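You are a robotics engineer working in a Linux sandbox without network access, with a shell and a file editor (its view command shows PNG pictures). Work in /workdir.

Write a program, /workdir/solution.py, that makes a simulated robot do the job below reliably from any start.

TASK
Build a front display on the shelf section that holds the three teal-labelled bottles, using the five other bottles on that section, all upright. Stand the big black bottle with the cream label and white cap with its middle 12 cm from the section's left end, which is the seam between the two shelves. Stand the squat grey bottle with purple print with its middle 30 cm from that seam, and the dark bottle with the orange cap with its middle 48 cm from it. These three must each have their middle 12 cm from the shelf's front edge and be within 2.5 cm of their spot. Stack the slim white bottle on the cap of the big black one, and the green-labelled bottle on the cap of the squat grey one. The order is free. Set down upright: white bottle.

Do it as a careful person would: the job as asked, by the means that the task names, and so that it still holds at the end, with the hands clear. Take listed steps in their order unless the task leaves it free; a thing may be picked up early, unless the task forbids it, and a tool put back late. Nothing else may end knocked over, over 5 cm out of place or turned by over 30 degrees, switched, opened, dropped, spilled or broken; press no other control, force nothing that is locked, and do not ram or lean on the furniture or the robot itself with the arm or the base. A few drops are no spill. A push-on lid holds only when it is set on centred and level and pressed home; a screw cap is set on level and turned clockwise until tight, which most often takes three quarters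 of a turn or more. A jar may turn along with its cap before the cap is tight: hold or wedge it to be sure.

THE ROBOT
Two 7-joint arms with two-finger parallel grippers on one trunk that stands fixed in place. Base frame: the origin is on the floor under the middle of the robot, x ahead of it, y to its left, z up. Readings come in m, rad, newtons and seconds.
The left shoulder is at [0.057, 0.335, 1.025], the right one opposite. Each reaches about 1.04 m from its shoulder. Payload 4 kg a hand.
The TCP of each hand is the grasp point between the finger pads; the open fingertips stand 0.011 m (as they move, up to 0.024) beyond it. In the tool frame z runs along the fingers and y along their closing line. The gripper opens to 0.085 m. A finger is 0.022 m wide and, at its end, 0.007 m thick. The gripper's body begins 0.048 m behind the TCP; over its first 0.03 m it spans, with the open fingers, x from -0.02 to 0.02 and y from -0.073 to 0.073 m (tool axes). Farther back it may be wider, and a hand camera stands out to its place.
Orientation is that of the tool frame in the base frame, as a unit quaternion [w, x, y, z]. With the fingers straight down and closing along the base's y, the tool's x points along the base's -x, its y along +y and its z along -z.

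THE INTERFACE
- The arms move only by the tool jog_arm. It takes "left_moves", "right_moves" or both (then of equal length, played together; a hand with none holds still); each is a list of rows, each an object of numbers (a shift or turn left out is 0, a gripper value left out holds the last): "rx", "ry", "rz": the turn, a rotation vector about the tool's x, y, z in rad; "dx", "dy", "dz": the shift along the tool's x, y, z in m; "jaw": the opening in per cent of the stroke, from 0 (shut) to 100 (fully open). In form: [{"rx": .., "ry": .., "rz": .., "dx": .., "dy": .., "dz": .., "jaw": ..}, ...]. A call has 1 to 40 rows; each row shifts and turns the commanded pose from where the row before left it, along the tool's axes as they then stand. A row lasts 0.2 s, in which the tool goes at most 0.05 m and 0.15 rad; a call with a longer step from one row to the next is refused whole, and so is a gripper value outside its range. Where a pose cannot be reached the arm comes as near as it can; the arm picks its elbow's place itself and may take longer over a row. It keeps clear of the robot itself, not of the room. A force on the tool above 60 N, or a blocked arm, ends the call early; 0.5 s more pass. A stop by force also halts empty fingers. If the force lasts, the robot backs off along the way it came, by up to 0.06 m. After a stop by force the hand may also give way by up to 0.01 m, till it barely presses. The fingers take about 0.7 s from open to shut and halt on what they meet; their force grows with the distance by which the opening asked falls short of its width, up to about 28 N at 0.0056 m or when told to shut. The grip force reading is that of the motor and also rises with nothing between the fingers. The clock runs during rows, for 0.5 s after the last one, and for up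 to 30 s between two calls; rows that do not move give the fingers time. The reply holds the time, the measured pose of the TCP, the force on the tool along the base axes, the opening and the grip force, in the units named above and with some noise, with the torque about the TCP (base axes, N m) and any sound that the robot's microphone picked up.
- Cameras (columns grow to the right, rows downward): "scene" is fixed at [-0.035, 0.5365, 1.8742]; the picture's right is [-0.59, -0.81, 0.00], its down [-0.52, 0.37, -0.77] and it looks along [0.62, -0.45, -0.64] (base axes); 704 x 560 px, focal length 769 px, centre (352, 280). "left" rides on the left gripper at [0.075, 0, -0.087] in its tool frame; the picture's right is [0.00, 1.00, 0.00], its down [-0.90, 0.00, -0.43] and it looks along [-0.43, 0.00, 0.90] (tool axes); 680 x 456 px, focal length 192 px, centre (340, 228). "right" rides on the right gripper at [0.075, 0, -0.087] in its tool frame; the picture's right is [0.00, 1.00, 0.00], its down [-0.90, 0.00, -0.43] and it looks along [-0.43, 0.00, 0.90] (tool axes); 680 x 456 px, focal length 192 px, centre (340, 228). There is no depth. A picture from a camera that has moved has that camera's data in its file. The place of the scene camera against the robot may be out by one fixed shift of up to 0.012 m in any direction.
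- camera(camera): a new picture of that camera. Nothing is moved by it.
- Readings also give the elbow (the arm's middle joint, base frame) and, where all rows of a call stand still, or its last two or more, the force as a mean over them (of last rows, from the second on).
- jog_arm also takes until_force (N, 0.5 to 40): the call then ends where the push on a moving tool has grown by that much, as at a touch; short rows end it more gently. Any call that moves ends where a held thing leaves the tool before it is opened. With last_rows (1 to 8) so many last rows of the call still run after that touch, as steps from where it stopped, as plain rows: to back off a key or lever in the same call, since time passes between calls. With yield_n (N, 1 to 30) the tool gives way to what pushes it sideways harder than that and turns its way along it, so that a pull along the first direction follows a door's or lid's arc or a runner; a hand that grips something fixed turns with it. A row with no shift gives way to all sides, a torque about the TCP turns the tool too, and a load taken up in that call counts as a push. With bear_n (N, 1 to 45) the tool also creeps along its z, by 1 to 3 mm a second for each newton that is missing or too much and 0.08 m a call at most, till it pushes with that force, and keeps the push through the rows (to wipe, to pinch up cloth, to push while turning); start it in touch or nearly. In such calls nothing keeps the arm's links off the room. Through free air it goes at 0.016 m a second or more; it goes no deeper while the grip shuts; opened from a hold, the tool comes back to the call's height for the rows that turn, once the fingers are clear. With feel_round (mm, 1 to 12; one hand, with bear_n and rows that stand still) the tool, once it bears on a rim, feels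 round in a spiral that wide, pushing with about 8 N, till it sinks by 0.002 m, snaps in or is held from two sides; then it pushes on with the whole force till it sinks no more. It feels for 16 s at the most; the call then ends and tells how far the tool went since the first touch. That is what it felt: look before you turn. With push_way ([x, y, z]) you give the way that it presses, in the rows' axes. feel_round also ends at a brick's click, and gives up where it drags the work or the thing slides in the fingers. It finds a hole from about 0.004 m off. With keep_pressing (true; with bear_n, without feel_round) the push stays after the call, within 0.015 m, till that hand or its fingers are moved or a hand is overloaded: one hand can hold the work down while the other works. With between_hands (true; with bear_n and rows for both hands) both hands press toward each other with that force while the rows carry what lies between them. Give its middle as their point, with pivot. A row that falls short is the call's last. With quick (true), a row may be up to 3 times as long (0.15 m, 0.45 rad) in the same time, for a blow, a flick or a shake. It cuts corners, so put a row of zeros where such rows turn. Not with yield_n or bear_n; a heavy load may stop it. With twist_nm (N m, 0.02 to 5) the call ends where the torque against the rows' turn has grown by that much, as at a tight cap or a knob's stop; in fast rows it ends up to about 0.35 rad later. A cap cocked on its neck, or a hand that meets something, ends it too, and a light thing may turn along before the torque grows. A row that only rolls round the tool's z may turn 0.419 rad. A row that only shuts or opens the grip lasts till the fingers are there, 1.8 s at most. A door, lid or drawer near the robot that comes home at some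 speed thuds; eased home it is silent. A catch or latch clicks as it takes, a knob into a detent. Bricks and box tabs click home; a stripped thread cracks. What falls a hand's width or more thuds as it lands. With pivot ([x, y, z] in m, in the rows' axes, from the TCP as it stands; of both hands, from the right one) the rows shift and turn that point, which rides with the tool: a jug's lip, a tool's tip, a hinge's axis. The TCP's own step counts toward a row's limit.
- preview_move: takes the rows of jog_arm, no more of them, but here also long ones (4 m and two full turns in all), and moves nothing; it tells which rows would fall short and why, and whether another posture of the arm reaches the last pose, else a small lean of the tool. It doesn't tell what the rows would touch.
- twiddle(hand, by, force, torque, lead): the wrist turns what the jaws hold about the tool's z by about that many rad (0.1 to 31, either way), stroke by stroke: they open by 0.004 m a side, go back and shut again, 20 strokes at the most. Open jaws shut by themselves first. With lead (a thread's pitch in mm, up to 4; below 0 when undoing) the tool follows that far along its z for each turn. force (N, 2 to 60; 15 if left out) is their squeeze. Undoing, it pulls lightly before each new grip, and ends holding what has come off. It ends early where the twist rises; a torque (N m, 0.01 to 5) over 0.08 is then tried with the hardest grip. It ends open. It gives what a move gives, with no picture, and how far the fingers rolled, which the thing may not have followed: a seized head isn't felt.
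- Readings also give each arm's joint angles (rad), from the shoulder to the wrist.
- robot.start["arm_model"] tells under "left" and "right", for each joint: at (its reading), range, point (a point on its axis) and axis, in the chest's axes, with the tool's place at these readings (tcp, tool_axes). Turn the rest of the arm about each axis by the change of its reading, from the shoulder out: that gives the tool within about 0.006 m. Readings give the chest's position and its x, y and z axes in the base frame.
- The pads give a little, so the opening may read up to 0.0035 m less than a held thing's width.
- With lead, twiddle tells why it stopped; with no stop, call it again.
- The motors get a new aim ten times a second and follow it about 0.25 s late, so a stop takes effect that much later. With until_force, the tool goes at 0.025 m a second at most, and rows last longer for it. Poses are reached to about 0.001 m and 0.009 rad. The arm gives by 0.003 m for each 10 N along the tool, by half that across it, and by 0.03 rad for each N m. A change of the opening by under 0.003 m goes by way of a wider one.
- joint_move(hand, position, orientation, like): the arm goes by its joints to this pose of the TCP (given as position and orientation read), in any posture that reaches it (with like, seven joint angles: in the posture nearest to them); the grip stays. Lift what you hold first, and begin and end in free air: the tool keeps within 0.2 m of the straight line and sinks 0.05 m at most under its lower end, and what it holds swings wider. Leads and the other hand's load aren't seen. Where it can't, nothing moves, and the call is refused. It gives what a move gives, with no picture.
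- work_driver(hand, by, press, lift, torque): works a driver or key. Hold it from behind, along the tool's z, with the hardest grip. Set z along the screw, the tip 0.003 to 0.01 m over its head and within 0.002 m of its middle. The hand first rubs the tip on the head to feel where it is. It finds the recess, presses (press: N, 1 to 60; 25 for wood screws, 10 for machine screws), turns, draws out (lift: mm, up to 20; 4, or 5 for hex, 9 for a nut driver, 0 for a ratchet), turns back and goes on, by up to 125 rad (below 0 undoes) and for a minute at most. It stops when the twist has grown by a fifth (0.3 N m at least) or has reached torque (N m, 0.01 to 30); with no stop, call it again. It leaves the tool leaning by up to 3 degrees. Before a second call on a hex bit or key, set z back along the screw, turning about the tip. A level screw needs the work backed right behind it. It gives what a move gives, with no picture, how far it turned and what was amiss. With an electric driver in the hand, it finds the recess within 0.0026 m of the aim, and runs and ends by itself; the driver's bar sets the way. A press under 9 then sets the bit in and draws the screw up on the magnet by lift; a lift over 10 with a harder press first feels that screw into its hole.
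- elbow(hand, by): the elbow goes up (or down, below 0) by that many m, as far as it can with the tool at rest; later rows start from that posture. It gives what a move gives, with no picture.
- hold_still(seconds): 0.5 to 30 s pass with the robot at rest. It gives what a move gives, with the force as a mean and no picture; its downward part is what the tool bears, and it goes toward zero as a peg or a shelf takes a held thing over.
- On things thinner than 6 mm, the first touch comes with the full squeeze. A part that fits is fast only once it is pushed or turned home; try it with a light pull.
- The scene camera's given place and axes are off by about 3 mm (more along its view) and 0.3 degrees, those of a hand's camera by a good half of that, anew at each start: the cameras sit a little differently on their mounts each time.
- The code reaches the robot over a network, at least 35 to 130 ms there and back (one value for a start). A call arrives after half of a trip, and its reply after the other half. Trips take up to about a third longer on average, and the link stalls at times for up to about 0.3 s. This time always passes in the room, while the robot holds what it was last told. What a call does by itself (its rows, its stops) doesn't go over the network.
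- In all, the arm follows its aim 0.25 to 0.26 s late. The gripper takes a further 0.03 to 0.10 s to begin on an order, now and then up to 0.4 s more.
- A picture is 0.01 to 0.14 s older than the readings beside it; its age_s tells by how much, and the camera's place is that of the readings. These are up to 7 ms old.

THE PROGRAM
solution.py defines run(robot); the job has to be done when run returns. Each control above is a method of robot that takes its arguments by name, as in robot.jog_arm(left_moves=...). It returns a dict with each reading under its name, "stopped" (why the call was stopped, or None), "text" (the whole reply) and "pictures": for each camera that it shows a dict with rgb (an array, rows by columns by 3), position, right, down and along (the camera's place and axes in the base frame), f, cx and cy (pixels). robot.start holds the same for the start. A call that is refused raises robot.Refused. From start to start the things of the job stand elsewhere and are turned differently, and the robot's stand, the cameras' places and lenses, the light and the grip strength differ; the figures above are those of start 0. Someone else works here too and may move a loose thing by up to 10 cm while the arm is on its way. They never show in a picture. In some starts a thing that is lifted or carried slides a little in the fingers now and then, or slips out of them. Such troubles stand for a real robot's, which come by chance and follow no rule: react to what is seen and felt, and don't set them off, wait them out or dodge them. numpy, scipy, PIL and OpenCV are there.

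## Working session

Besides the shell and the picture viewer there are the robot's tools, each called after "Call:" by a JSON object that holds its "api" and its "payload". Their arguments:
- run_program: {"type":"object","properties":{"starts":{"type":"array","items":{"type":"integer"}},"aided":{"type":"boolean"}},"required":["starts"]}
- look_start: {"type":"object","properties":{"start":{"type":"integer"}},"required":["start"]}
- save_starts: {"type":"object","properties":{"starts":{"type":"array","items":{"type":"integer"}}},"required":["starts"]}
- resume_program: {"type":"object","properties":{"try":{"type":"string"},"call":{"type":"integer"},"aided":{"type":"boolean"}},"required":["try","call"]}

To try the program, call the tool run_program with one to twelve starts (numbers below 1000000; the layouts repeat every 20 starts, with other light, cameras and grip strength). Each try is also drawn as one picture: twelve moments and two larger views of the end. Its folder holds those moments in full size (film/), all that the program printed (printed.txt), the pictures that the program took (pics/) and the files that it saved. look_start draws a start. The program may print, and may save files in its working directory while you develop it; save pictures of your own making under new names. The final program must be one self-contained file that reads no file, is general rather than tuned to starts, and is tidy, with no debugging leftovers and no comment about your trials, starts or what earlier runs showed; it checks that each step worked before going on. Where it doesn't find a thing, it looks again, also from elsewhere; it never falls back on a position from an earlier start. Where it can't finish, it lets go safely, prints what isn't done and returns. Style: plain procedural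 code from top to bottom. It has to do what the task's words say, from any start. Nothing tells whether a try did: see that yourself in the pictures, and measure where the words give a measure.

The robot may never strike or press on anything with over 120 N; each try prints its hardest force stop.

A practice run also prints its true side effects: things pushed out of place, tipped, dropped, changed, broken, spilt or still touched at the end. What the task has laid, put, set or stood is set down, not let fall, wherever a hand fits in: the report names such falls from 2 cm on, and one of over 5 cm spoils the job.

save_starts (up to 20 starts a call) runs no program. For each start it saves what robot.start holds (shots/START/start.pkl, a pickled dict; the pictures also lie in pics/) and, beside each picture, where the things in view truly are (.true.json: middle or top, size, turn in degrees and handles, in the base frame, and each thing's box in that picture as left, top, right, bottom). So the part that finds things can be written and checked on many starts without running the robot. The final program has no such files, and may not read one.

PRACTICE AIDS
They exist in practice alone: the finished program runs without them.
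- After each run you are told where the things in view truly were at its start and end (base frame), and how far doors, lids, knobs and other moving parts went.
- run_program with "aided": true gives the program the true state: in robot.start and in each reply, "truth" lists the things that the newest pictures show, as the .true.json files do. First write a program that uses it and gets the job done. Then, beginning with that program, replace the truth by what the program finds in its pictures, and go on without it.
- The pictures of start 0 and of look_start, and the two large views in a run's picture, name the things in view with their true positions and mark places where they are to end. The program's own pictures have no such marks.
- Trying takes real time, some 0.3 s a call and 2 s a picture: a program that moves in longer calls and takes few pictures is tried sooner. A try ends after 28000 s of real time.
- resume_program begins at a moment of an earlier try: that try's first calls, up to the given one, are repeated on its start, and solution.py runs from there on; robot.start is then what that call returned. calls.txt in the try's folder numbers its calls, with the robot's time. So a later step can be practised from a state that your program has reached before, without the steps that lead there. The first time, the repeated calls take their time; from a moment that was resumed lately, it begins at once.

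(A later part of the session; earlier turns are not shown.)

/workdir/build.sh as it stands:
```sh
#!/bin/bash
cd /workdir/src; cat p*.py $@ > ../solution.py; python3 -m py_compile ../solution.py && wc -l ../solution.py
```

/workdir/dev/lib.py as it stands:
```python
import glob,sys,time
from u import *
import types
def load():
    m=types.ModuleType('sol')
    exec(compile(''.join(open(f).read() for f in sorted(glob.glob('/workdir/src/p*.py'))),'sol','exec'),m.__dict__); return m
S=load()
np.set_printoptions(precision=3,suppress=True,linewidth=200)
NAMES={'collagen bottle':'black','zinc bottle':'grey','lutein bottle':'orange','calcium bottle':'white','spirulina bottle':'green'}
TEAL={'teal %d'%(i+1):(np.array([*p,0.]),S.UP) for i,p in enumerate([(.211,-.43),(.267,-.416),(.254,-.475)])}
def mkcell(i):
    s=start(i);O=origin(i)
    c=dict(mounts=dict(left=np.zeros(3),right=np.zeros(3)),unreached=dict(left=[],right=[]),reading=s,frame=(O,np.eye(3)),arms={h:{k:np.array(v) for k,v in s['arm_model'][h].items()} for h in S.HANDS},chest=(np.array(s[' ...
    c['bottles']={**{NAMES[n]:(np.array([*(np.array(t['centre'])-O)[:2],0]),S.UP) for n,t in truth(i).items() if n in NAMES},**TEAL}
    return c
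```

```bash
cd /workdir && cat src/p4_plan.py
```

```text
# ---------------------------------------------------------------- planning

PITCHES = np.radians([15, 25, 35, 45, 55])
YAWS = np.radians(np.arange(-90, 91, 6))
WAITING_PLACES = [(np.array([x, -y, 0]), UP) for x in (0.11, 0.17, 0.23) for y in np.arange(0.03, 0.85, 0.06)]
BESIDE = 0.082
DECK_CELLS = np.moveaxis(np.mgrid[0:DEPTH:0.007, 0.1:-WIDTH:-0.007, 0.03:1][..., 0], 0, -1).astype(np.float32)
ROUTE_SHARE = np.linspace(0, 1, 40)[:, None]
ROUTE_BASIS = BSpline(np.r_[0, 0, 0, np.linspace(0, 1, 5), 1, 1, 1], np.eye(7), 3)(ROUTE_SHARE[:, 0])[:, 1:-1]


def opening_for(name):
    return min(STROKE, 2 * kind_of(name)["radius"] + 0.018)


def hover_over(place):
    """How far a bottle is held over a place on the deck or on another bottle."""
    return HOVER + SLIDE * (place[0][2] > 0.05)


def grasp_poses(name, place):
    """The tool poses that hold a bottle at a place, by pitch and by direction."""
    foot, axis = place
    toward = heading(YAWS) if is_upright(place) else turn(0.15 * YAWS[:, None] * axis) @ -UP
    rotations = tool_axes(toward, axis, PITCHES[:, None])
    positions = foot + kind_of(name)["grip"] * axis - PAD_LEAD * rotations[..., 2]
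    return positions, rotations


def risk(gap):
    """The cost of passing with so small a gap, counted in moves."""
    return np.where(gap > -0.001, 4 * np.exp(-np.maximum(gap, -0.001) / 0.005), np.inf)


def key_of(name, place):
    return name, place[0].tobytes(), place[1].tobytes()


def grasp_costs(cell, name, place, others, memo):
    """The cost of each of grasp_poses among the other bottles, by hand, pitch and direction."""
    key = key_of(name, place)
    if key not in memo:
        poses, balls = grasp_poses(name, place), hand_balls(opening_for(name))
        swept = [backed(poses, by) for by in (0, APPROACH / 2, APPROACH)]
        centres = np.concatenate([ball_centres(pose, balls) for pose in swept], -2)
        radii = np.tile(balls[:, 3], len(swept))
        wrist = backed(raised(poses, hover_over(place) - HOVER), WRIST_BACK)[0]
        under_lip = np.clip(wrist[..., 0] + wrist[..., 2] - HEADROOM + 0.16, 0, 0.1)
        overhead = clearance(raised(poses, hover_over(place)), balls, {})
        cost = (0.3 * risk(np.minimum((gap_to_shelf(centres) - radii).min(-1), overhead)) + 10 * under_lip
                + 0.1 * YAWS ** 2 + 0.5 * (PITCHES[:, None] - 0.45) ** 2)
        reach = [np.min([reach_margin(cell, hand, pose) for pose in swept], 0) for hand in HANDS]
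        memo[key] = centres, radii, cost + 0.05 * risk(np.array(reach) / 5 + 0.002)
    centres, radii, cost = memo[key]
    for other, at in others.items():
        pair = key, key_of(other, at)
        if pair not in memo:
            memo[pair] = risk((gap_to_bottle(centres, other, at) - radii).min(-1))
        cost = cost + memo[pair]
    return cost


def has_room(name, place, others):
    """Whether a bottle can be put at a place without meeting another one."""
    if place[0][2] > 0.05:
        return True
    kind = kind_of(name)
    centres = place[0] + np.array([[0.02], [kind["height"] - 0.02]]) * place[1]
    return all(np.abs(at[0] - place[0]).max() > 0.17 or gap_to_bottle(centres, other, at).min() > kind["radius"] + 0.008
               for other, at in others.items())


def deck_gaps(name, place, memo):
    """Maps of the gap to a bottle: from each deck cell, and from a hand behind that cell at three yaws."""
    key = ("gaps", *key_of(name, place))
    if key not in memo:
        on_deck = place if place[0][2] < 0.05 else (place[0] * [1, 1, 0], UP)
        hands = [np.minimum(*(gap_to_bottle(DECK_CELLS - by * heading(yaw), name, on_deck) for by in (0.065, 0.11)))
                 for yaw in (-0.4, 0, 0.4)]
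        memo[key] = np.float32([gap_to_bottle(DECK_CELLS, name, on_deck), *hands])
    return memo[key]


def detour_cost(name, source, target, others, memo):
    """The cost of having to carry a bottle over the price cards or over other bottles."""
    radius, depth = kind_of(name)["radius"], DECK_CELLS[..., 0]
    gaps = np.minimum.reduce([deck_gaps(*other, memo) for other in others.items()])
    free = (gaps[0] > radius + 0.014) & (gaps[1:].max(0) > 0.06) & (depth < DEPTH - radius - 0.012)
    ends = [deck_gaps(name, place, memo)[0] + radius < (0.025 if place[0][2] < 0.05 else BESIDE + 0.01)
            for place in (source, target)]
    for nearest, cost in ((CARD_STRIP + radius, 0), (0.04, 2.0)):
        regions = cv2.connectedComponents(np.uint8(free & (depth > nearest) | ends[0] | ends[1]))[1]
        if regions.flat[ends[0].argmax()] == regions.flat[ends[1].argmax()]:
            return cost
    return 3.5


def rests_on(bottles, top, base, within):
    if top not in bottles or base not in bottles or not (is_upright(bottles[top]) and is_upright(bottles[base])):
        return False
    offset = bottles[top][0] - bottles[base][0]
    return offset[2] > 0.05 and np.linalg.norm(offset[:2]) < within


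def goal_of(bottles, name):
    if name in SPOTS:
        return np.array([*SPOTS[name], 0.0]), UP
    base = STANDS_ON[name]
    return bottles[base][0] + kind_of(base)["height"] * UP, UP


def is_done(bottles, name):
    if name in STANDS_ON:
        return is_done(bottles, STANDS_ON[name]) and rests_on(bottles, name, STANDS_ON[name], STACK_TOLERANCE)
    return (name in bottles and is_upright(bottles[name])
            and np.linalg.norm(bottles[name][0] - goal_of(bottles, name)[0]) < SPOT_TOLERANCE)


def open_jobs(bottles):
    """The bottles that are not yet in the display and can be brought there."""
    return [name for name in MOVABLE
            if name in bottles and STANDS_ON.get(name, name) in bottles and not is_done(bottles, name)]


def move_cost(cell, bottles, name, target, memo):
    """The cost of bringing a bottle to a place now: 1 for an easy move, infinite for one that cannot be made."""
    source, others = bottles[name], without(bottles, name)
    if not has_room(name, target, others) or any(rests_on(bottles, top, name, 0.04) for top in STANDS_ON):
        return np.inf
    pick, put = (grasp_costs(cell, name, place, others, memo).min(-1) for place in (source, target))
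    cost = 1 + (pick + put).min() + 0.5 * np.linalg.norm(target[0] - source[0])
    return cost + detour_cost(name, source, target, others, memo) if np.isfinite(cost) else cost


def direct_moves(bottles):
    return [(name, goal_of(bottles, name)) for name in open_jobs(bottles)
            if name in SPOTS or is_done(bottles, STANDS_ON[name])]


def cost_to_go(cell, bottles, memo):
    """The cost of the best order for the rest, where a hard move counts as one that can yet be eased."""
    key = tuple(key_of(*bottle) for bottle in bottles.items())
    if key not in memo:
        totals = []
        for name, goal in direct_moves(bottles):
            cost = move_cost(cell, bottles, name, goal, memo)
            totals.append(min(cost, 2.6 + 0.25 * cost, 4.5) + cost_to_go(cell, {**bottles, name: goal}, memo))
        memo[key] = min(totals, default=0)
    return memo[key]


def hemmed_in(cell, bottles, memo):
    """How hard the bottles that are left are to take from among those that stay for good."""
    jobs = open_jobs(bottles)
    return sum(min(6, grasp_costs(cell, name, bottles[name], without(bottles, *jobs), memo).min()) for name in jobs)


def next_moves(cell, memo):
    """The moves (bottle, target) that can be made now, to a goal or to a waiting place, the best first."""
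    bottles, ranked = cell["bottles"], []
    for name, target in direct_moves(bottles) + list(itertools.product(open_jobs(bottles), WAITING_PLACES)):
        cost = move_cost(cell, bottles, name, target, memo)
        if np.isfinite(cost):
            after = {**bottles, name: target}
            rest = cost_to_go(cell, after, memo)
            idle = not is_done(after, name) and rest > cost_to_go(cell, bottles, memo) - 0.3
            ranked.append((1.05 * cost + rest + hemmed_in(cell, after, memo) + 5 * idle, name, target))
    return [move[1:] for move in sorted(ranked, key=lambda move: move[0])]


def route(cell, hand, start, end, balls, bottles, load=None):
    """A smooth path between two poses that keeps clear, or None.

    The path is the straight one bent by a spline of shifts and turns about the vertical,
    which is found by repeated sampling. A load stays low over the deck, but passes over
    other bottles with room to slide down in the fingers.
    """
    loaded = load is not None
    balls = np.vstack([balls, load]) if loaded else balls
    line = start[0] + ROUTE_SHARE * (end[0] - start[0])
    swing = turn(ROUTE_SHARE * turn_between(start[1], end[1])) @ start[1]
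    gaps = clearance((line, swing), balls, bottles)
    if not loaded and gaps.min() > min(0.03, gaps[0] - 0.001, gaps[-1] - 0.001) \
            and reach_margin(cell, hand, (line, swing)).min() > 0:
        return line, swing
    elbow = arm_chain(cell, hand, READY)[0][1] + [0.15, 0, 0.27]
    rng = np.random.default_rng(0)
    scale = np.array([0.06, 0.04, 0.06, 0.25])
    bends = scale * (rng.normal(size=(240, 1, 4)) + 0.5 * rng.normal(size=(240, 5, 4)))
    bends[0] = 0
    bends[::2, :, 2] *= not loaded
    for _ in range(26):
        bend = ROUTE_BASIS @ bends
        paths = line + bend[..., :3], turn(bend[..., 3:] * UP) @ swing
        wrist = backed(paths, WRIST_BACK)[0]
        forearm = wrist[..., None, :] + unit(elbow - wrist)[..., None, :] * np.array([[0.05], [0.1], [0.16]])
        gaps = clearance(paths, balls, bottles)
        if loaded:
            gaps = np.minimum(gaps, clearance(raised(paths, -SLIDE), load, bottles, shelf=False))
        margins = np.minimum(gap_to_shelf(forearm).min(-1) - 0.07, reach_margin(cell, hand, paths))
        steps = np.linalg.norm(np.diff(paths[0], axis=1), axis=-1) + 0.05 * np.abs(np.diff(bend[..., 3]))
        toll = 1 + 60 * np.maximum(0, 1 - gaps / HOVER) ** 2 + 60 * np.maximum(0, 1 - margins / 0.015) ** 2
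        if loaded:
            toll += 100 * np.maximum(0, paths[0][..., 2] - line[:, 2].min())
            toll += np.interp(paths[0][..., 0], [-0.1, 0.05, CARD_STRIP + 0.02, CARD_STRIP + 0.04], [90, 5, 4, 0])
        costs = (toll[:, 1:] * (steps + 0.003)).sum(1) + 20 * (steps ** 2).sum(1)
        order = np.argsort(costs + 100 * np.maximum(0, 0.006 - gaps.min(1)))
        elite = bends[order[:12]]
        mixed = np.tensordot(rng.normal(size=(72, 12)), elite - elite.mean(0), 1) / 3
        noise = rng.normal(size=mixed.shape) * (0.4 * elite.std(0) + 0.03 * scale)
        bends = np.concatenate([elite[:4], elite[:4].mean(0) + mixed + noise])
    best = gaps[order[0]]
    if best.min() < min(0.006, best[0] - 0.001, best[-1] - 0.001):
        return None
    return paths[0][order[0]], paths[1][order[0]]


def lookout_pose(cell, hand, pose):
    """A pose in the free air before the shelf that looks toward the given one."""
    fingers = pose[1][:, 2]
    yaw = np.clip(np.arctan2(fingers[1], abs(fingers[0])), -0.6, 0.6)
    position = pose[0] - max(0.1, pose[0][0]) * heading(yaw)
    lookout = np.array([0, position[1], np.clip(position[2] + 0.06, 0.19, 0.24)]), tool_axes(heading(yaw), UP, 0.4)
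    shoulder = arm_chain(cell, hand, READY)[0][1]
    for _ in range(10):
        if reach_margin(cell, hand, lookout) > 0.015:
            break
        wrist = backed(lookout, WRIST_BACK)[0]
        ease = UP if np.linalg.norm(wrist - shoulder) < 0.3 else unit((shoulder - wrist) * [1, 1, 0])
        lookout = lookout[0] + 0.02 * ease, lookout[1]
    return lookout


def best_posture(cell, hand, path):
    """The posture, reachable from the ready one, that follows a path with the least strain."""
    best = np.inf, None
    for angles in postures_at(cell, hand, (path[0][0], path[1][0])):
        if best[0] < 0.25 or any(np.abs(angles - other).max() < 0.3 for other in cell["unreached"][hand]):
            continue
        strain = rehearse(cell, hand, angles, path)
        if strain < best[0] and swing_between(cell, hand, READY, angles):
            best = strain, angles
    return best


def carry_route(cell, hand, name, held, start, end, others):
    return route(cell, hand, start, end, hand_balls(2 * kind_of(name)["radius"]), others, bottle_balls(name, held))


def grasp_at(name, place, pitch, direction):
    return tuple(part[pitch, direction] for part in grasp_poses(name, place))


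def stop_beside(cell, hand, name, target, pitch, yaw, memo):
    """The free place beside a base from which to lift a bottle onto it, with the tool's pose there."""
    source, others, options = cell["bottles"][name], without(cell["bottles"], name), []
    for angle in np.arange(0, 2 * np.pi, np.pi / 10):
        place = target[0] * [1, 1, 0] + BESIDE * heading(angle), UP
        costs = grasp_costs(cell, name, place, others, memo)[HANDS.index(hand), pitch] + 0.3 * np.abs(YAWS - yaw)
        cost = costs.min() + 5 * np.linalg.norm(place[0] - source[0]) + detour_cost(name, source, place, others, memo)
        if cost < 4 and place[0][0] > CARD_STRIP + 0.03 and has_room(name, place, others):
            options.append((cost, place, grasp_at(name, place, pitch, costs.argmin())))
    return [option[1:] for option in sorted(options, key=lambda option: option[0])[:1]]


def whole_path(cell, hand, name, grasp, stops):
    """The hand's path to a grasp, and its whole path from there over the stops and out; or None."""
    source, others = cell["bottles"][name], without(cell["bottles"], name)
    near, away = backed(grasp, APPROACH), backed(stops[-1][1], APPROACH)
    hovers = [raised(pose, hover_over(place)) for place, pose in [(source, grasp)] + stops]
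    reach = route(cell, hand, lookout_pose(cell, hand, grasp), near, hand_balls(opening_for(name)), cell["bottles"])
    carries = [reach and carry_route(cell, hand, name, place_in_tool(grasp, source), start, end, others)
               for start, end in zip(hovers, hovers[1:])]
    if not all(carries):
        return None
    return reach, joined(reach, straight(near, grasp), *carries, straight(hovers[-1], away),
                         straight(away, lookout_pose(cell, hand, away)))


def plan_transfer(cell, name, target, memo):
    """Choose hand, grasp, posture and paths that bring a bottle to a place, or None."""
    source, others = cell["bottles"][name], without(cell["bottles"], name)
    pick, put = (grasp_costs(cell, name, place, others, memo) for place in (source, target))
    costs = pick[..., :, None] + put[..., None, :] + 0.05 * np.abs(YAWS[:, None] - YAWS)
    best = np.inf, None
    for _ in range(8):
        h, pitch, i, j = np.unravel_index(costs.argmin(), costs.shape)
        cost, hand = costs[h, pitch, i, j], HANDS[h]
        if cost + 0.8 >= best[0]:
            break
        costs[h, pitch, max(0, i - 2):i + 3, max(0, j - 4):j + 5] = np.inf
        grasp, stops = grasp_at(name, source, pitch, i), [(target, grasp_at(name, target, pitch, j))]
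        if target[0][2] > 0.05 and np.linalg.norm((target[0] - source[0])[:2]) > BESIDE + 0.02:
            stops = stop_beside(cell, hand, name, target, pitch, YAWS[j], memo) + stops
        paths = whole_path(cell, hand, name, grasp, stops)
        strain, posture = best_posture(cell, hand, paths[1]) if paths else (np.inf, None)
        if cost + strain < best[0]:
            best = cost + strain, dict(name=name, hand=hand, posture=posture, reach=paths[0],
                                       pitch=pitch, grasp=grasp, stops=stops)
    return best[1]


def plan_round(cell):
    """The plan for the best move that can be made now, or None."""
    memo, tried = {}, []
    for name, target in next_moves(cell, memo):
        tried.append(name)
        plan = tried.count(name) <= 3 and plan_transfer(cell, name, target, memo)
        if plan:
            return plan
    return None


def spare_places(cell, grip):
    """Free places near a held bottle to stand it on, each with the tool's rotation there."""
    name, pose, memo, options = grip["name"], aimed_pose(cell, grip["hand"]), {}, []
    foot = place_on_shelf(pose, grip["held"])[0]
    below = np.array([np.clip(foot[0], 0.1, DEPTH - 0.04), foot[1], 0]), UP
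    yaw = np.arctan2(pose[1][1, 2], pose[1][0, 2])
    for place in [below] + WAITING_PLACES:
        costs = grasp_costs(cell, name, place, cell["bottles"], memo)[HANDS.index(grip["hand"]), grip["pitch"]]
        costs = costs + np.abs(YAWS - yaw) + 10 * np.linalg.norm(place[0] - foot)
        if np.isfinite(costs.min()) and has_room(name, place, cell["bottles"]):
            options.append((costs.min(), place, grasp_poses(name, place)[1][grip["pitch"], costs.argmin()]))
    return [option[1:] for option in sorted(options, key=lambda option: option[0])]
```

```bash
cd /workdir && cat src/p5_job.py
```

```text
# ---------------------------------------------------------------- handling a bottle

def stages_of(path, length):
    """Cut a path into equal stages of at most this length."""
    gone = np.r_[0, np.cumsum(np.linalg.norm(np.diff(path[0], axis=0), axis=1))]
    cuts = np.searchsorted(gone, np.linspace(0, gone[-1], 2 + int(gone[-1] / length))[:-1]).tolist() + [len(gone)]
    return [(path[0][a:b + 1], path[1][a:b + 1]) for a, b in zip(cuts, cuts[1:])]


def go_ready(cell, hand):
    """Draw a hand out of the shelf and bring its arm to the ready posture. True if it is there."""
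    home = arm_chain(cell, hand, READY)[2][0]
    for share in (0, 0.3, 0.5, 0.8):
        if is_at(cell, hand, READY):
            return True
        here = aimed_pose(cell, hand)
        if share or here[0][0] > 0.02 or here[0][2] < 0.17:
            outside = lookout_pose(cell, hand, (here[0] + share * (home - here[0]) * [0, 1, 0], here[1]))
            balls = hand_balls(cell["reading"][hand + "_gripper_width"])
            path = route(cell, hand, here, outside, balls, cell["bottles"])
            follow(cell, hand, path or straight(here, backed(here, 0.04)))
            look(cell, hand)
        if swing_to(cell, hand, READY):
            return True
    return False


def take_up(cell, plan):
    """Reach for a bottle, looking on the way, and grip it. Gives the grip, or None."""
    name, hand, grasp = plan["name"], plan["hand"], plan["grasp"]
    source = cell["bottles"][name]
    if not swing_to(cell, hand, plan["posture"]):
        cell["unreached"][hand].append(plan["posture"])
        return None
    set_jaws(cell, hand, opening_for(name))
    for stage in stages_of(plan["reach"], 0.13):
        if look(cell, hand) or not follow(cell, hand, stage):
            return None
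    if look(cell, hand):
        return None
    grasp = grasp[0] + middle_of(name, cell["bottles"][name]) - middle_of(name, source), grasp[1]
    near = backed(grasp, APPROACH)
    if follow(cell, hand, straight(near, grasp), 0.015) and not look(cell, hand):
        if abs(set_jaws(cell, hand, 0) - 2 * kind_of(name)["radius"]) < 0.005:
            pose = measured_pose(cell, hand)
            foot, axis = place_in_tool(pose, cell["bottles"].pop(name))
            held = foot * [1, 0, 1], unit(axis * [1, 0, 1])
            cap = find_cap(take_view(cell, hand), name, pose, held)[1]
            return dict(hand=hand, name=name, pitch=plan["pitch"], held=held, cap=cap, slid=0)
        cell["missing"].add(name)
        set_jaws(cell, hand, opening_for(name))
    move_to(cell, hand, near, 0.015)
    return None


def still_held(cell, grip):
    return cell["reading"][grip["hand"] + "_gripper_width"] > 0.02


def check_grip(cell, grip):
    """Look at the held bottle and those around it. True if none has slid, slipped out or moved."""
    if not still_held(cell, grip):
        return False
    name, (foot, axis) = grip["name"], grip["held"]
    view, pose = take_view(cell, grip["hand"]), measured_pose(cell, grip["hand"])
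    score, cap = find_cap(view, name, pose, grip["held"])
    slid = (grip["cap"] - cap) @ axis
    steady = score < PRESENT or abs(slid) < 0.004
    if not steady:
        grip.update(held=(foot - slid * axis, axis), cap=cap, slid=grip["slid"] + slid)
    moved = check_bottles(cell, masked(view, {name: place_on_shelf(pose, grip["held"])}))
    return steady and not moved


def foot_height(cell, grip):
    return place_on_shelf(measured_pose(cell, grip["hand"]), grip["held"])[0][2]


def pose_for(held, target, rotation):
    """The pose, turned nearly as given, that brings a held bottle to a place."""
    rotation = turn(np.cross(rotation @ held[1], target[1])) @ rotation
    return target[0] - rotation @ held[0], rotation


def present_target(cell, grip, target):
    """The target as things now stand: None if it is taken, its base is off, or the grip has to be renewed."""
    name, bottles = grip["name"], cell["bottles"]
    if grip["slid"] > 0.012 and foot_height(cell, grip) < 0.07:
        return None
    if target[0][2] < 0.05:
        return target if has_room(name, target, bottles) else None
    return goal_of(bottles, name) if is_done(bottles, STANDS_ON[name]) and not cell["missing"] else None


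def carry(cell, grip, target, rotation):
    """Bring a held bottle over a place, checking it after each stage. Gives that place, or None."""
    hand, stages = grip["hand"], []
    for _ in range(16):
        target = still_held(cell, grip) and present_target(cell, grip, target)
        if not target:
            break
        if not stages:
            here = aimed_pose(cell, hand)
            clear = raised(here, max(0, HOVER - foot_height(cell, grip)))
            hover = raised(pose_for(grip["held"], target, rotation), hover_over(target))
            path = carry_route(cell, hand, grip["name"], grip["held"], clear, hover, cell["bottles"])
            if path is None or np.isinf(rehearse(cell, hand, joint_angles(cell, hand), path, strict=False)):
                break
            stages = stages_of(joined(straight(here, clear), path), 0.13 if target[0][2] < 0.05 else 0.3)
        moved = follow(cell, hand, stages.pop(0), 0.025)
        if not check_grip(cell, grip) or not moved:
            stages = []
        elif not stages:
            return present_target(cell, grip, target)
    return None


def set_down(cell, grip, target, rotation):
    """Carry a bottle to a place and lower it till it is felt to stand. True if it does so at the right height."""
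    hand = grip["hand"]
    for _ in range(2):
        target = carry(cell, grip, target, rotation)
        if not target:
            break
        release = pose_for(grip["held"], target, rotation)
        hover = raised(release, hover_over(target))
        follow(cell, hand, straight(hover, raised(release, -0.012)), 0.003, until_force=3)
        check_grip(cell, grip)
        if not still_held(cell, grip):
            break
        if cell["reading"]["stopped"] and abs(foot_height(cell, grip) - target[0][2]) < 0.008:
            return True
        move_to(cell, hand, hover, 0.01)
    return False


def let_go(cell, grip):
    """Open the fingers, draw them back and look at the bottle."""
    hand, name = grip["hand"], grip["name"]
    foot = place_on_shelf(measured_pose(cell, hand), grip["held"])[0]
    foot[2] = kind_of(STANDS_ON[name])["height"] if name in STANDS_ON and foot[2] > 0.05 else 0
    if not still_held(cell, grip):
        cell["missing"].add(name)
    cell["bottles"][name] = foot, UP
    set_jaws(cell, hand, opening_for(name))
    move_to(cell, hand, backed(aimed_pose(cell, hand), APPROACH), 0.015)
    look(cell, hand)


def transfer(cell, plan):
    """Move a bottle to its target or, if that fails on the way, stand it on a free place."""
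    hand, source = plan["hand"], cell["bottles"][plan["name"]]
    grip = take_up(cell, plan)
    if not grip:
        return
    move_to(cell, hand, raised(aimed_pose(cell, hand), hover_over(source)), 0.008)
    check_grip(cell, grip)
    *on_the_way, (target, release) = plan["stops"]
    standing = (all(carry(cell, grip, place, pose[1]) for place, pose in on_the_way)
                and set_down(cell, grip, target, release[1]))
    for choice in range(5):
        spare = spare_places(cell, grip)[choice:] if still_held(cell, grip) and not standing else []
        if spare:
            grip["slid"] = 0
            standing = set_down(cell, grip, *spare[0])
    if still_held(cell, grip) and not standing:
        move_to(cell, hand, raised(aimed_pose(cell, hand), -0.01 - foot_height(cell, grip)), 0.004, until_force=3)
    let_go(cell, grip)


# ---------------------------------------------------------------- the job

def views_from(cell, lookouts):
    """Pictures from before the shelf; each hand's lookouts are given as (place along the shelf, yaw)."""
    views = []
    for hand in HANDS:
        for y, yaw in lookouts[hand]:
            pose = lookout_pose(cell, hand, (np.array([0.1, y, 0]), tool_axes(heading(yaw), UP, 0.4)))
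            if any(swing_to(cell, hand, angles) for angles in postures_at(cell, hand, pose)[:2]):
                views.append(take_view(cell, hand))
        go_ready(cell, hand)
    return views


def survey(cell, views):
    """Find all bottles afresh; look from further places if one is not seen."""
    views = [placed(cell, view) for view in views]
    found = find_bottles(views, cell["bottles"])
    if len(found) < len(NAMES):
        found = find_bottles(views + views_from(cell, FURTHER_LOOKOUTS), cell["bottles"])
    unseen = {name + " unseen": place for name, place in cell["bottles"].items() if name in NAMES and name not in found}
    cell.update(bottles={**found, **unseen}, missing=set())


def face_shelf(cell):
    """Bring both arms to the ready posture and find the section. Gives the views taken, or None."""
    for hand in HANDS:
        position, rotation = aimed_pose(cell, hand)
        move_to(cell, hand, (np.array([0.27, *position[1:]]), rotation), 0.035)
        if not swing_leg(cell, hand, READY):
            swing_leg(cell, hand, (joint_angles(cell, hand) + READY) / 2)
            if not swing_leg(cell, hand, READY):
                return None
    views = [take_view(cell, hand) for hand in HANDS]
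    for glance in GLANCES:
        if find_shelf(cell, views):
            views += views_from(cell, LOOKOUTS)
            for hand in HANDS:
                cell["mounts"][hand] = find_mount(cell, [view for view in views if view["hand"] == hand])
            return views if find_shelf(cell, views) else None
        for hand in HANDS:
            swing_leg(cell, hand, READY + glance)
        views = [take_view(cell, hand) for hand in HANDS]
    return None


def build_display(cell):
    """Move one bottle after another, till a fresh survey leaves nothing that can be done."""
    surveyed = True
    for _ in range(40):
        plan = None if cell["missing"] else plan_round(cell)
        if plan:
            transfer(cell, plan)
        elif surveyed:
            return
        else:
            survey(cell, [take_view(cell, hand) for hand in HANDS] + views_from(cell, LOOKOUTS))
        surveyed = not plan
        if not all([go_ready(cell, hand) for hand in HANDS]):
            print("Stopped: an arm could not be brought back from the shelf.")
            return


def run(robot):
    start = robot.start
    cell = dict(robot=robot, reading=start, frame=BASE_FRAME, bottles={}, missing=set(),
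                chest=(np.array(start["chest position"]), np.array(start["chest axes"]).T),
                unreached={}, mounts={}, arms={}, aim={})
    for hand in HANDS:
        cell["unreached"][hand], cell["mounts"][hand] = [], np.zeros(3)
        cell["arms"][hand] = {key: np.array(value) for key, value in start["arm_model"][hand].items()}
        cell["aim"][hand] = measured_pose(cell, hand)
    views = face_shelf(cell)
    if not views:
        print("Nothing done: the shelf section with the teal bottles was not found.")
        return
    survey(cell, views)
    build_display(cell)
    left_over = [name for name in MOVABLE if not is_done(cell["bottles"], name)]
    print("Not in place: " + ", ".join(left_over) + "." if left_over else "The display is built.")
```

```bash
cd /workdir && ./build.sh && cat src/hooks.py src/stress.py dev/ev.py dev/l1.py
```

```text
1412 ../solution.py


# ======== development hooks ========
import pickle as _pk, time as _time, traceback as _tb
np.set_printoptions(precision=3, suppress=True, linewidth=250)
DEV = dict(true={}, log=[], cell=None, name=None, t=0, out=[])
_N = {'collagen bottle': 'black', 'zinc bottle': 'grey', 'lutein bottle': 'orange', 'calcium bottle': 'white', 'spirulina bottle': 'green'}
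def say(*a): DEV['out'].append('%6.1f ' % DEV['t'] + ' '.join(map(str, a)))
def _truth(r):
    T = r.get('truth') or []
    for t in T:
        if 'main shelf' in t['name'] and 'O' not in DEV: DEV['O'] = np.array([t['top'][0] - .15, t['top'][1] + .471, .93])
    caps = [np.array(t['centre']) for t in T if t['name'] == 'bottle cap']
    for t in T:
        if t['name'] in _N and t['centre'][1] < DEV['O'][1] + .3:
            c = np.array(t['centre']); ax = UP
            if t['tilt'] > 1 and caps:
                k = min(caps, key=lambda k: abs(np.linalg.norm(k - c) - .043))
                if np.linalg.norm(k - c) < .052: ax = unit(k - c)
            DEV['true'][_N[t['name']]] = (c - DEV['O'] - ax * max(t['size']) / 2, ax); DEV.setdefault('tilt', {})[_N[t['name']]] = t['tilt']
class _Robot:
    def __init__(s, r): s.r = r; s.start = r.start; s.Refused = r.Refused; _truth(r.start); s.last = r.start
    def __getattr__(s, k):
        def f(**kw):
            try: r = getattr(s.r, k)(**kw)
            except s.Refused as e: say('REFUSED', k, e, kw.get('hand'), np.round(kw.get('like', 0), 2)); raise
            old = dict(DEV['true']); _truth(r); DEV['t'] = r.get('time_s', DEV['t'])
            if 'time_s' in r: s.last = r
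            h = kw.get('hand') or kw.get('camera') or ('left' if 'left_moves' in kw else 'right')
            DEV['log'].append(dict(call=k, kw=kw, hand=h, name=DEV['name'], true=dict(DEV['true']), O=DEV.get('O'), truth=r.get('truth'), read={a: b for a, b in s.last.items() if a not in ('pictures', 'truth', 'arm_model')},
                pic={c: {a: b for a, b in p.items() if a != 'rgb'} for c, p in r.get('pictures', {}).items()}, belief=DEV['cell'] and dict(DEV['cell']['bottles']), frame=DEV['cell'] and DEV['cell']['frame']))
            if k != 'camera' and 'time_s' in r:
                extra = [l[:110] for l in r['text'].split('\n') if not l.startswith(('left', 'right', 'chest', 'time', 'head', 'stops so'))]
                p = measured_pose({**DEV['cell'], 'reading': r, **({'frame': (DEV['O'], np.eye(3))} if 'O' in DEV else {})}, h) if DEV['cell'] else (np.array(r[h + '_position']), np.eye(3))
                if k == 'joint_move' and np.abs(np.array(kw['like']) - r[h + '_joint angles']).max() > .3: say('NOTE other posture', np.round(kw['like'], 2))
                n = DEV['name']; rel = ''
                if n in DEV['true'] and r[h + '_grasp_force'] > 5:
                    rel = 'rel %s tilt %s' % (((DEV['true'][n][0] - p[0]) * 1000).round().astype(int), DEV['tilt'][n])
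                say('  ', k[:5], h[0], p[0], 'w %.1f' % (1000 * r[h + '_gripper_width']), 'q', np.round(r[h + '_joint angles'], 1), rel, ('!! %s' % extra) if extra else '')
            elif k == 'camera': say('   camera', h, '#%d' % sum(l['call'] == 'camera' for l in DEV['log']))
            for n in old:
                if np.linalg.norm(old[n][0] - DEV['true'][n][0]) > .004 and not (n == DEV['name'] and s.last.get(h + '_grasp_force', 0) > 5 and s.last.get(h + '_gripper_width', 0) > .02):
                    say('TRUE MOVE', n, old[n][0], '->', *DEV['true'][n], DEV['tilt'][n])
            return r
        return f
def _short(v):
    if isinstance(v, dict): return _short([v['name'], v['stops'][-1][0], v['hand'], v['posture'], v['grasp'], v['stops'][0][1]]) if 'posture' in v else {k: _short(x) for k, x in v.items()}
    if isinstance(v, (tuple, list)): return [_short(x) for x in v]
    if isinstance(v, np.ndarray): return v.round(3).tolist() if v.ndim == 1 else ('z', v[:, 2].round(2).tolist()) if v.shape == (3, 3) else '...'
    if isinstance(v, (float, np.floating)): return round(float(v), 3)
    return v
def _wrap(k):
    g = globals()[k]
    def f(cell, *a, **kw):
        DEV['cell'] = cell; t = _time.process_time(); before = dict(cell['bottles'])
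        if k == 'transfer': DEV['name'] = a[0]['name']
        r = g(cell, *a, **kw)
        if k not in ('look', 'follow', 'swing_to', 'go_ready', 'check_grip') or bool(r) == (k == 'look'): say(k.upper(), _short(r), 'cpu %.1f' % (_time.process_time() - t))
        if k == 'check_grip' and not r: say('NOTE slid %.3f' % a[0]['slid'])
        if k in ('look', 'check_grip') and cell['missing']: say('NOTE missing', cell['missing'])
        if k in ('look', 'survey', 'check_grip'):
            for n in {*before, *cell['bottles']}:
                a_, b_ = before.get(n), cell['bottles'].get(n)
                if a_ is None or b_ is None or np.linalg.norm(a_[0] - b_[0]) > .005: say('   SEEN', n, _short(b_))
        if k == 'find_shelf': say('FRAME', cell['frame'][0], cell['frame'][1][:, 0], cell['mounts'])
        return r
    globals()[k] = f
for _k in ('plan_round', 'transfer', 'look', 'check_grip', 'take_up', 'follow', 'swing_to', 'find_shelf', 'survey', 'carry', 'set_down', 'go_ready'):
    if _k in globals(): _wrap(_k)
_run = run
def run(robot):
    try: _run(_Robot(robot))
    except Exception: say('CRASH', _tb.format_exc()); print('CRASH')
    finally:
        say('END belief', _short(DEV['cell']['bottles'])); say('END true', _short(DEV['true']))
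        _pk.dump(DEV['log'], open('log.pkl', 'wb')); open('dev.txt', 'w').write('\n'.join(DEV['out']) + '\n')


# ======== development stress hooks ========
_ST = dict(rng=None, rounds=0, blind=0)
MODES = ('move', 'drop')
_run2, _plan2, _follow2, _check2 = run, plan_round, follow, check_bottles
def run(robot):
    rng = _ST['rng'] = np.random.default_rng(int(abs(sum(robot.start['left_position']) + sum(robot.start['right_wrist_force'])) * 1e4))
    _ST['move_at'] = set(rng.choice(7, 3, replace=False).tolist()) if 'move' in MODES else set()
    _ST['drop'] = {n: rng.uniform(.25, .8) for n in ('white', 'green')} if 'drop' in MODES else {}
    _run2(robot)
def plan_round(cell):
    rng, B = _ST['rng'], cell['bottles']
    plan = _plan2(cell)
    if _ST['rounds'] in _ST['move_at'] and plan:
        n = plan['name'] if rng.random() < .7 else rng.choice([k for k in open_jobs(B)])
        for _ in range(200):
            p = B[n][0] + rng.uniform(.02, .1) * heading(rng.uniform(0, 6.28)), B[n][1]
            if .08 < p[0][0] < .265 and is_upright(p) and has_room(n, p, without(B, n)):
                say('NOTE fake move', n, B[n][0], p[0]); B[n] = p; _ST['blind'] = rng.integers(0, 3); say('NOTE blind', _ST['blind'])
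                plan = _plan2(cell); break
    _ST['rounds'] += 1
    return plan
def check_bottles(cell, view):
    if _ST['blind'] > 0:
        _ST['blind'] -= 1; return False
    return _check2(cell, view)
def follow(cell, hand, path, step=0.035, **kw):
    n = DEV['name']
    if n in _ST['drop'] and cell['reading'][hand + '_grasp_force'] > 5 and path[0][-1][2] - path[0][0][2] > .08:
        k = int(_ST['drop'].pop(n) * len(path[0]))
        _follow2(cell, hand, (path[0][:k], path[1][:k]), step)
        say('NOTE fake drop', n, path[0][k])
        set_jaws(cell, hand, cell['reading'][hand + '_gripper_width'] + .005); set_jaws(cell, hand, 0)
        path = path[0][k:], path[1][k:]
    return _follow2(cell, hand, path, step, **kw)
import sys,re,glob
for d in sys.argv[1:]:
    print('==',d); last=None; seq=[]
    for l in open(d+'/dev.txt'):
        l=l.rstrip()
        m=re.search(r'rel \[\s*(-?\d+)\s+(-?\d+)\s+(-?\d+)\] tilt (\d+)',l)
        if 'PLAN_ROUND' in l:
            last=None; mm=re.search(r"\['(\w+)', \[\[(.*?)\]",l); seq.append(mm.group(1)+('' if '0.12, -0.' in mm.group(2) or not mm.group(2).endswith(' 0.0') else '('+mm.group(2)+')') if mm else 'None')
        if m:
            z=int(m.group(3))
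            if (last is not None and abs(z-last)>2) or int(m.group(4))>2: print(l[:48],seq[-1],'SLIDE',last,m.group(0))
            last=z
        if any(k in l for k in ('TRUE MOVE','REFUSED','CRASH','SWING_TO False','GO_READY False','TAKE_UP None','HELD_PLACE None','PLAN_TRANSFER None','Error','NOTE','LOOK True','SET_DOWN False')): print(l[:150])
        elif '!!' in l and ('as was asked' not in l or 'heard' in l): print(l[:48],l[l.index('!!'):][:170])
    print(' '.join(seq))
from lib import *
def lying(n,x,y,a):
    ax=S.heading(np.radians(a)); k=S.kind_of(n); return np.array([x,y,k['radius']])-ax*k['height']/2,ax
if __name__=='__main__':
  for st in map(int,sys.argv[1:]):
    for x,y in ((.12,-.22),(.22,-.2)):
        print(st,x,y,end=': ')
        for a in range(0,360,30):
            c=mkcell(st);B=c['bottles']
            B['black']=S.goal_of(B,'black');B['orange']=np.array([.17,-.51,0]),S.UP;B['green']=np.array([.23,-.81,0]),S.UP
            B['white']=lying('white',x,y,a); memo={}
            mv=[m for m in S.next_moves(c,memo) if m[0]=='white'][:3]; p=None
            for m in mv:
                p=p or S.plan_transfer(c,*m,memo)
            print(a,len(mv),p and p['hand'][0]+str(p['pitch']),end=' | ',flush=True)
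        print()
```

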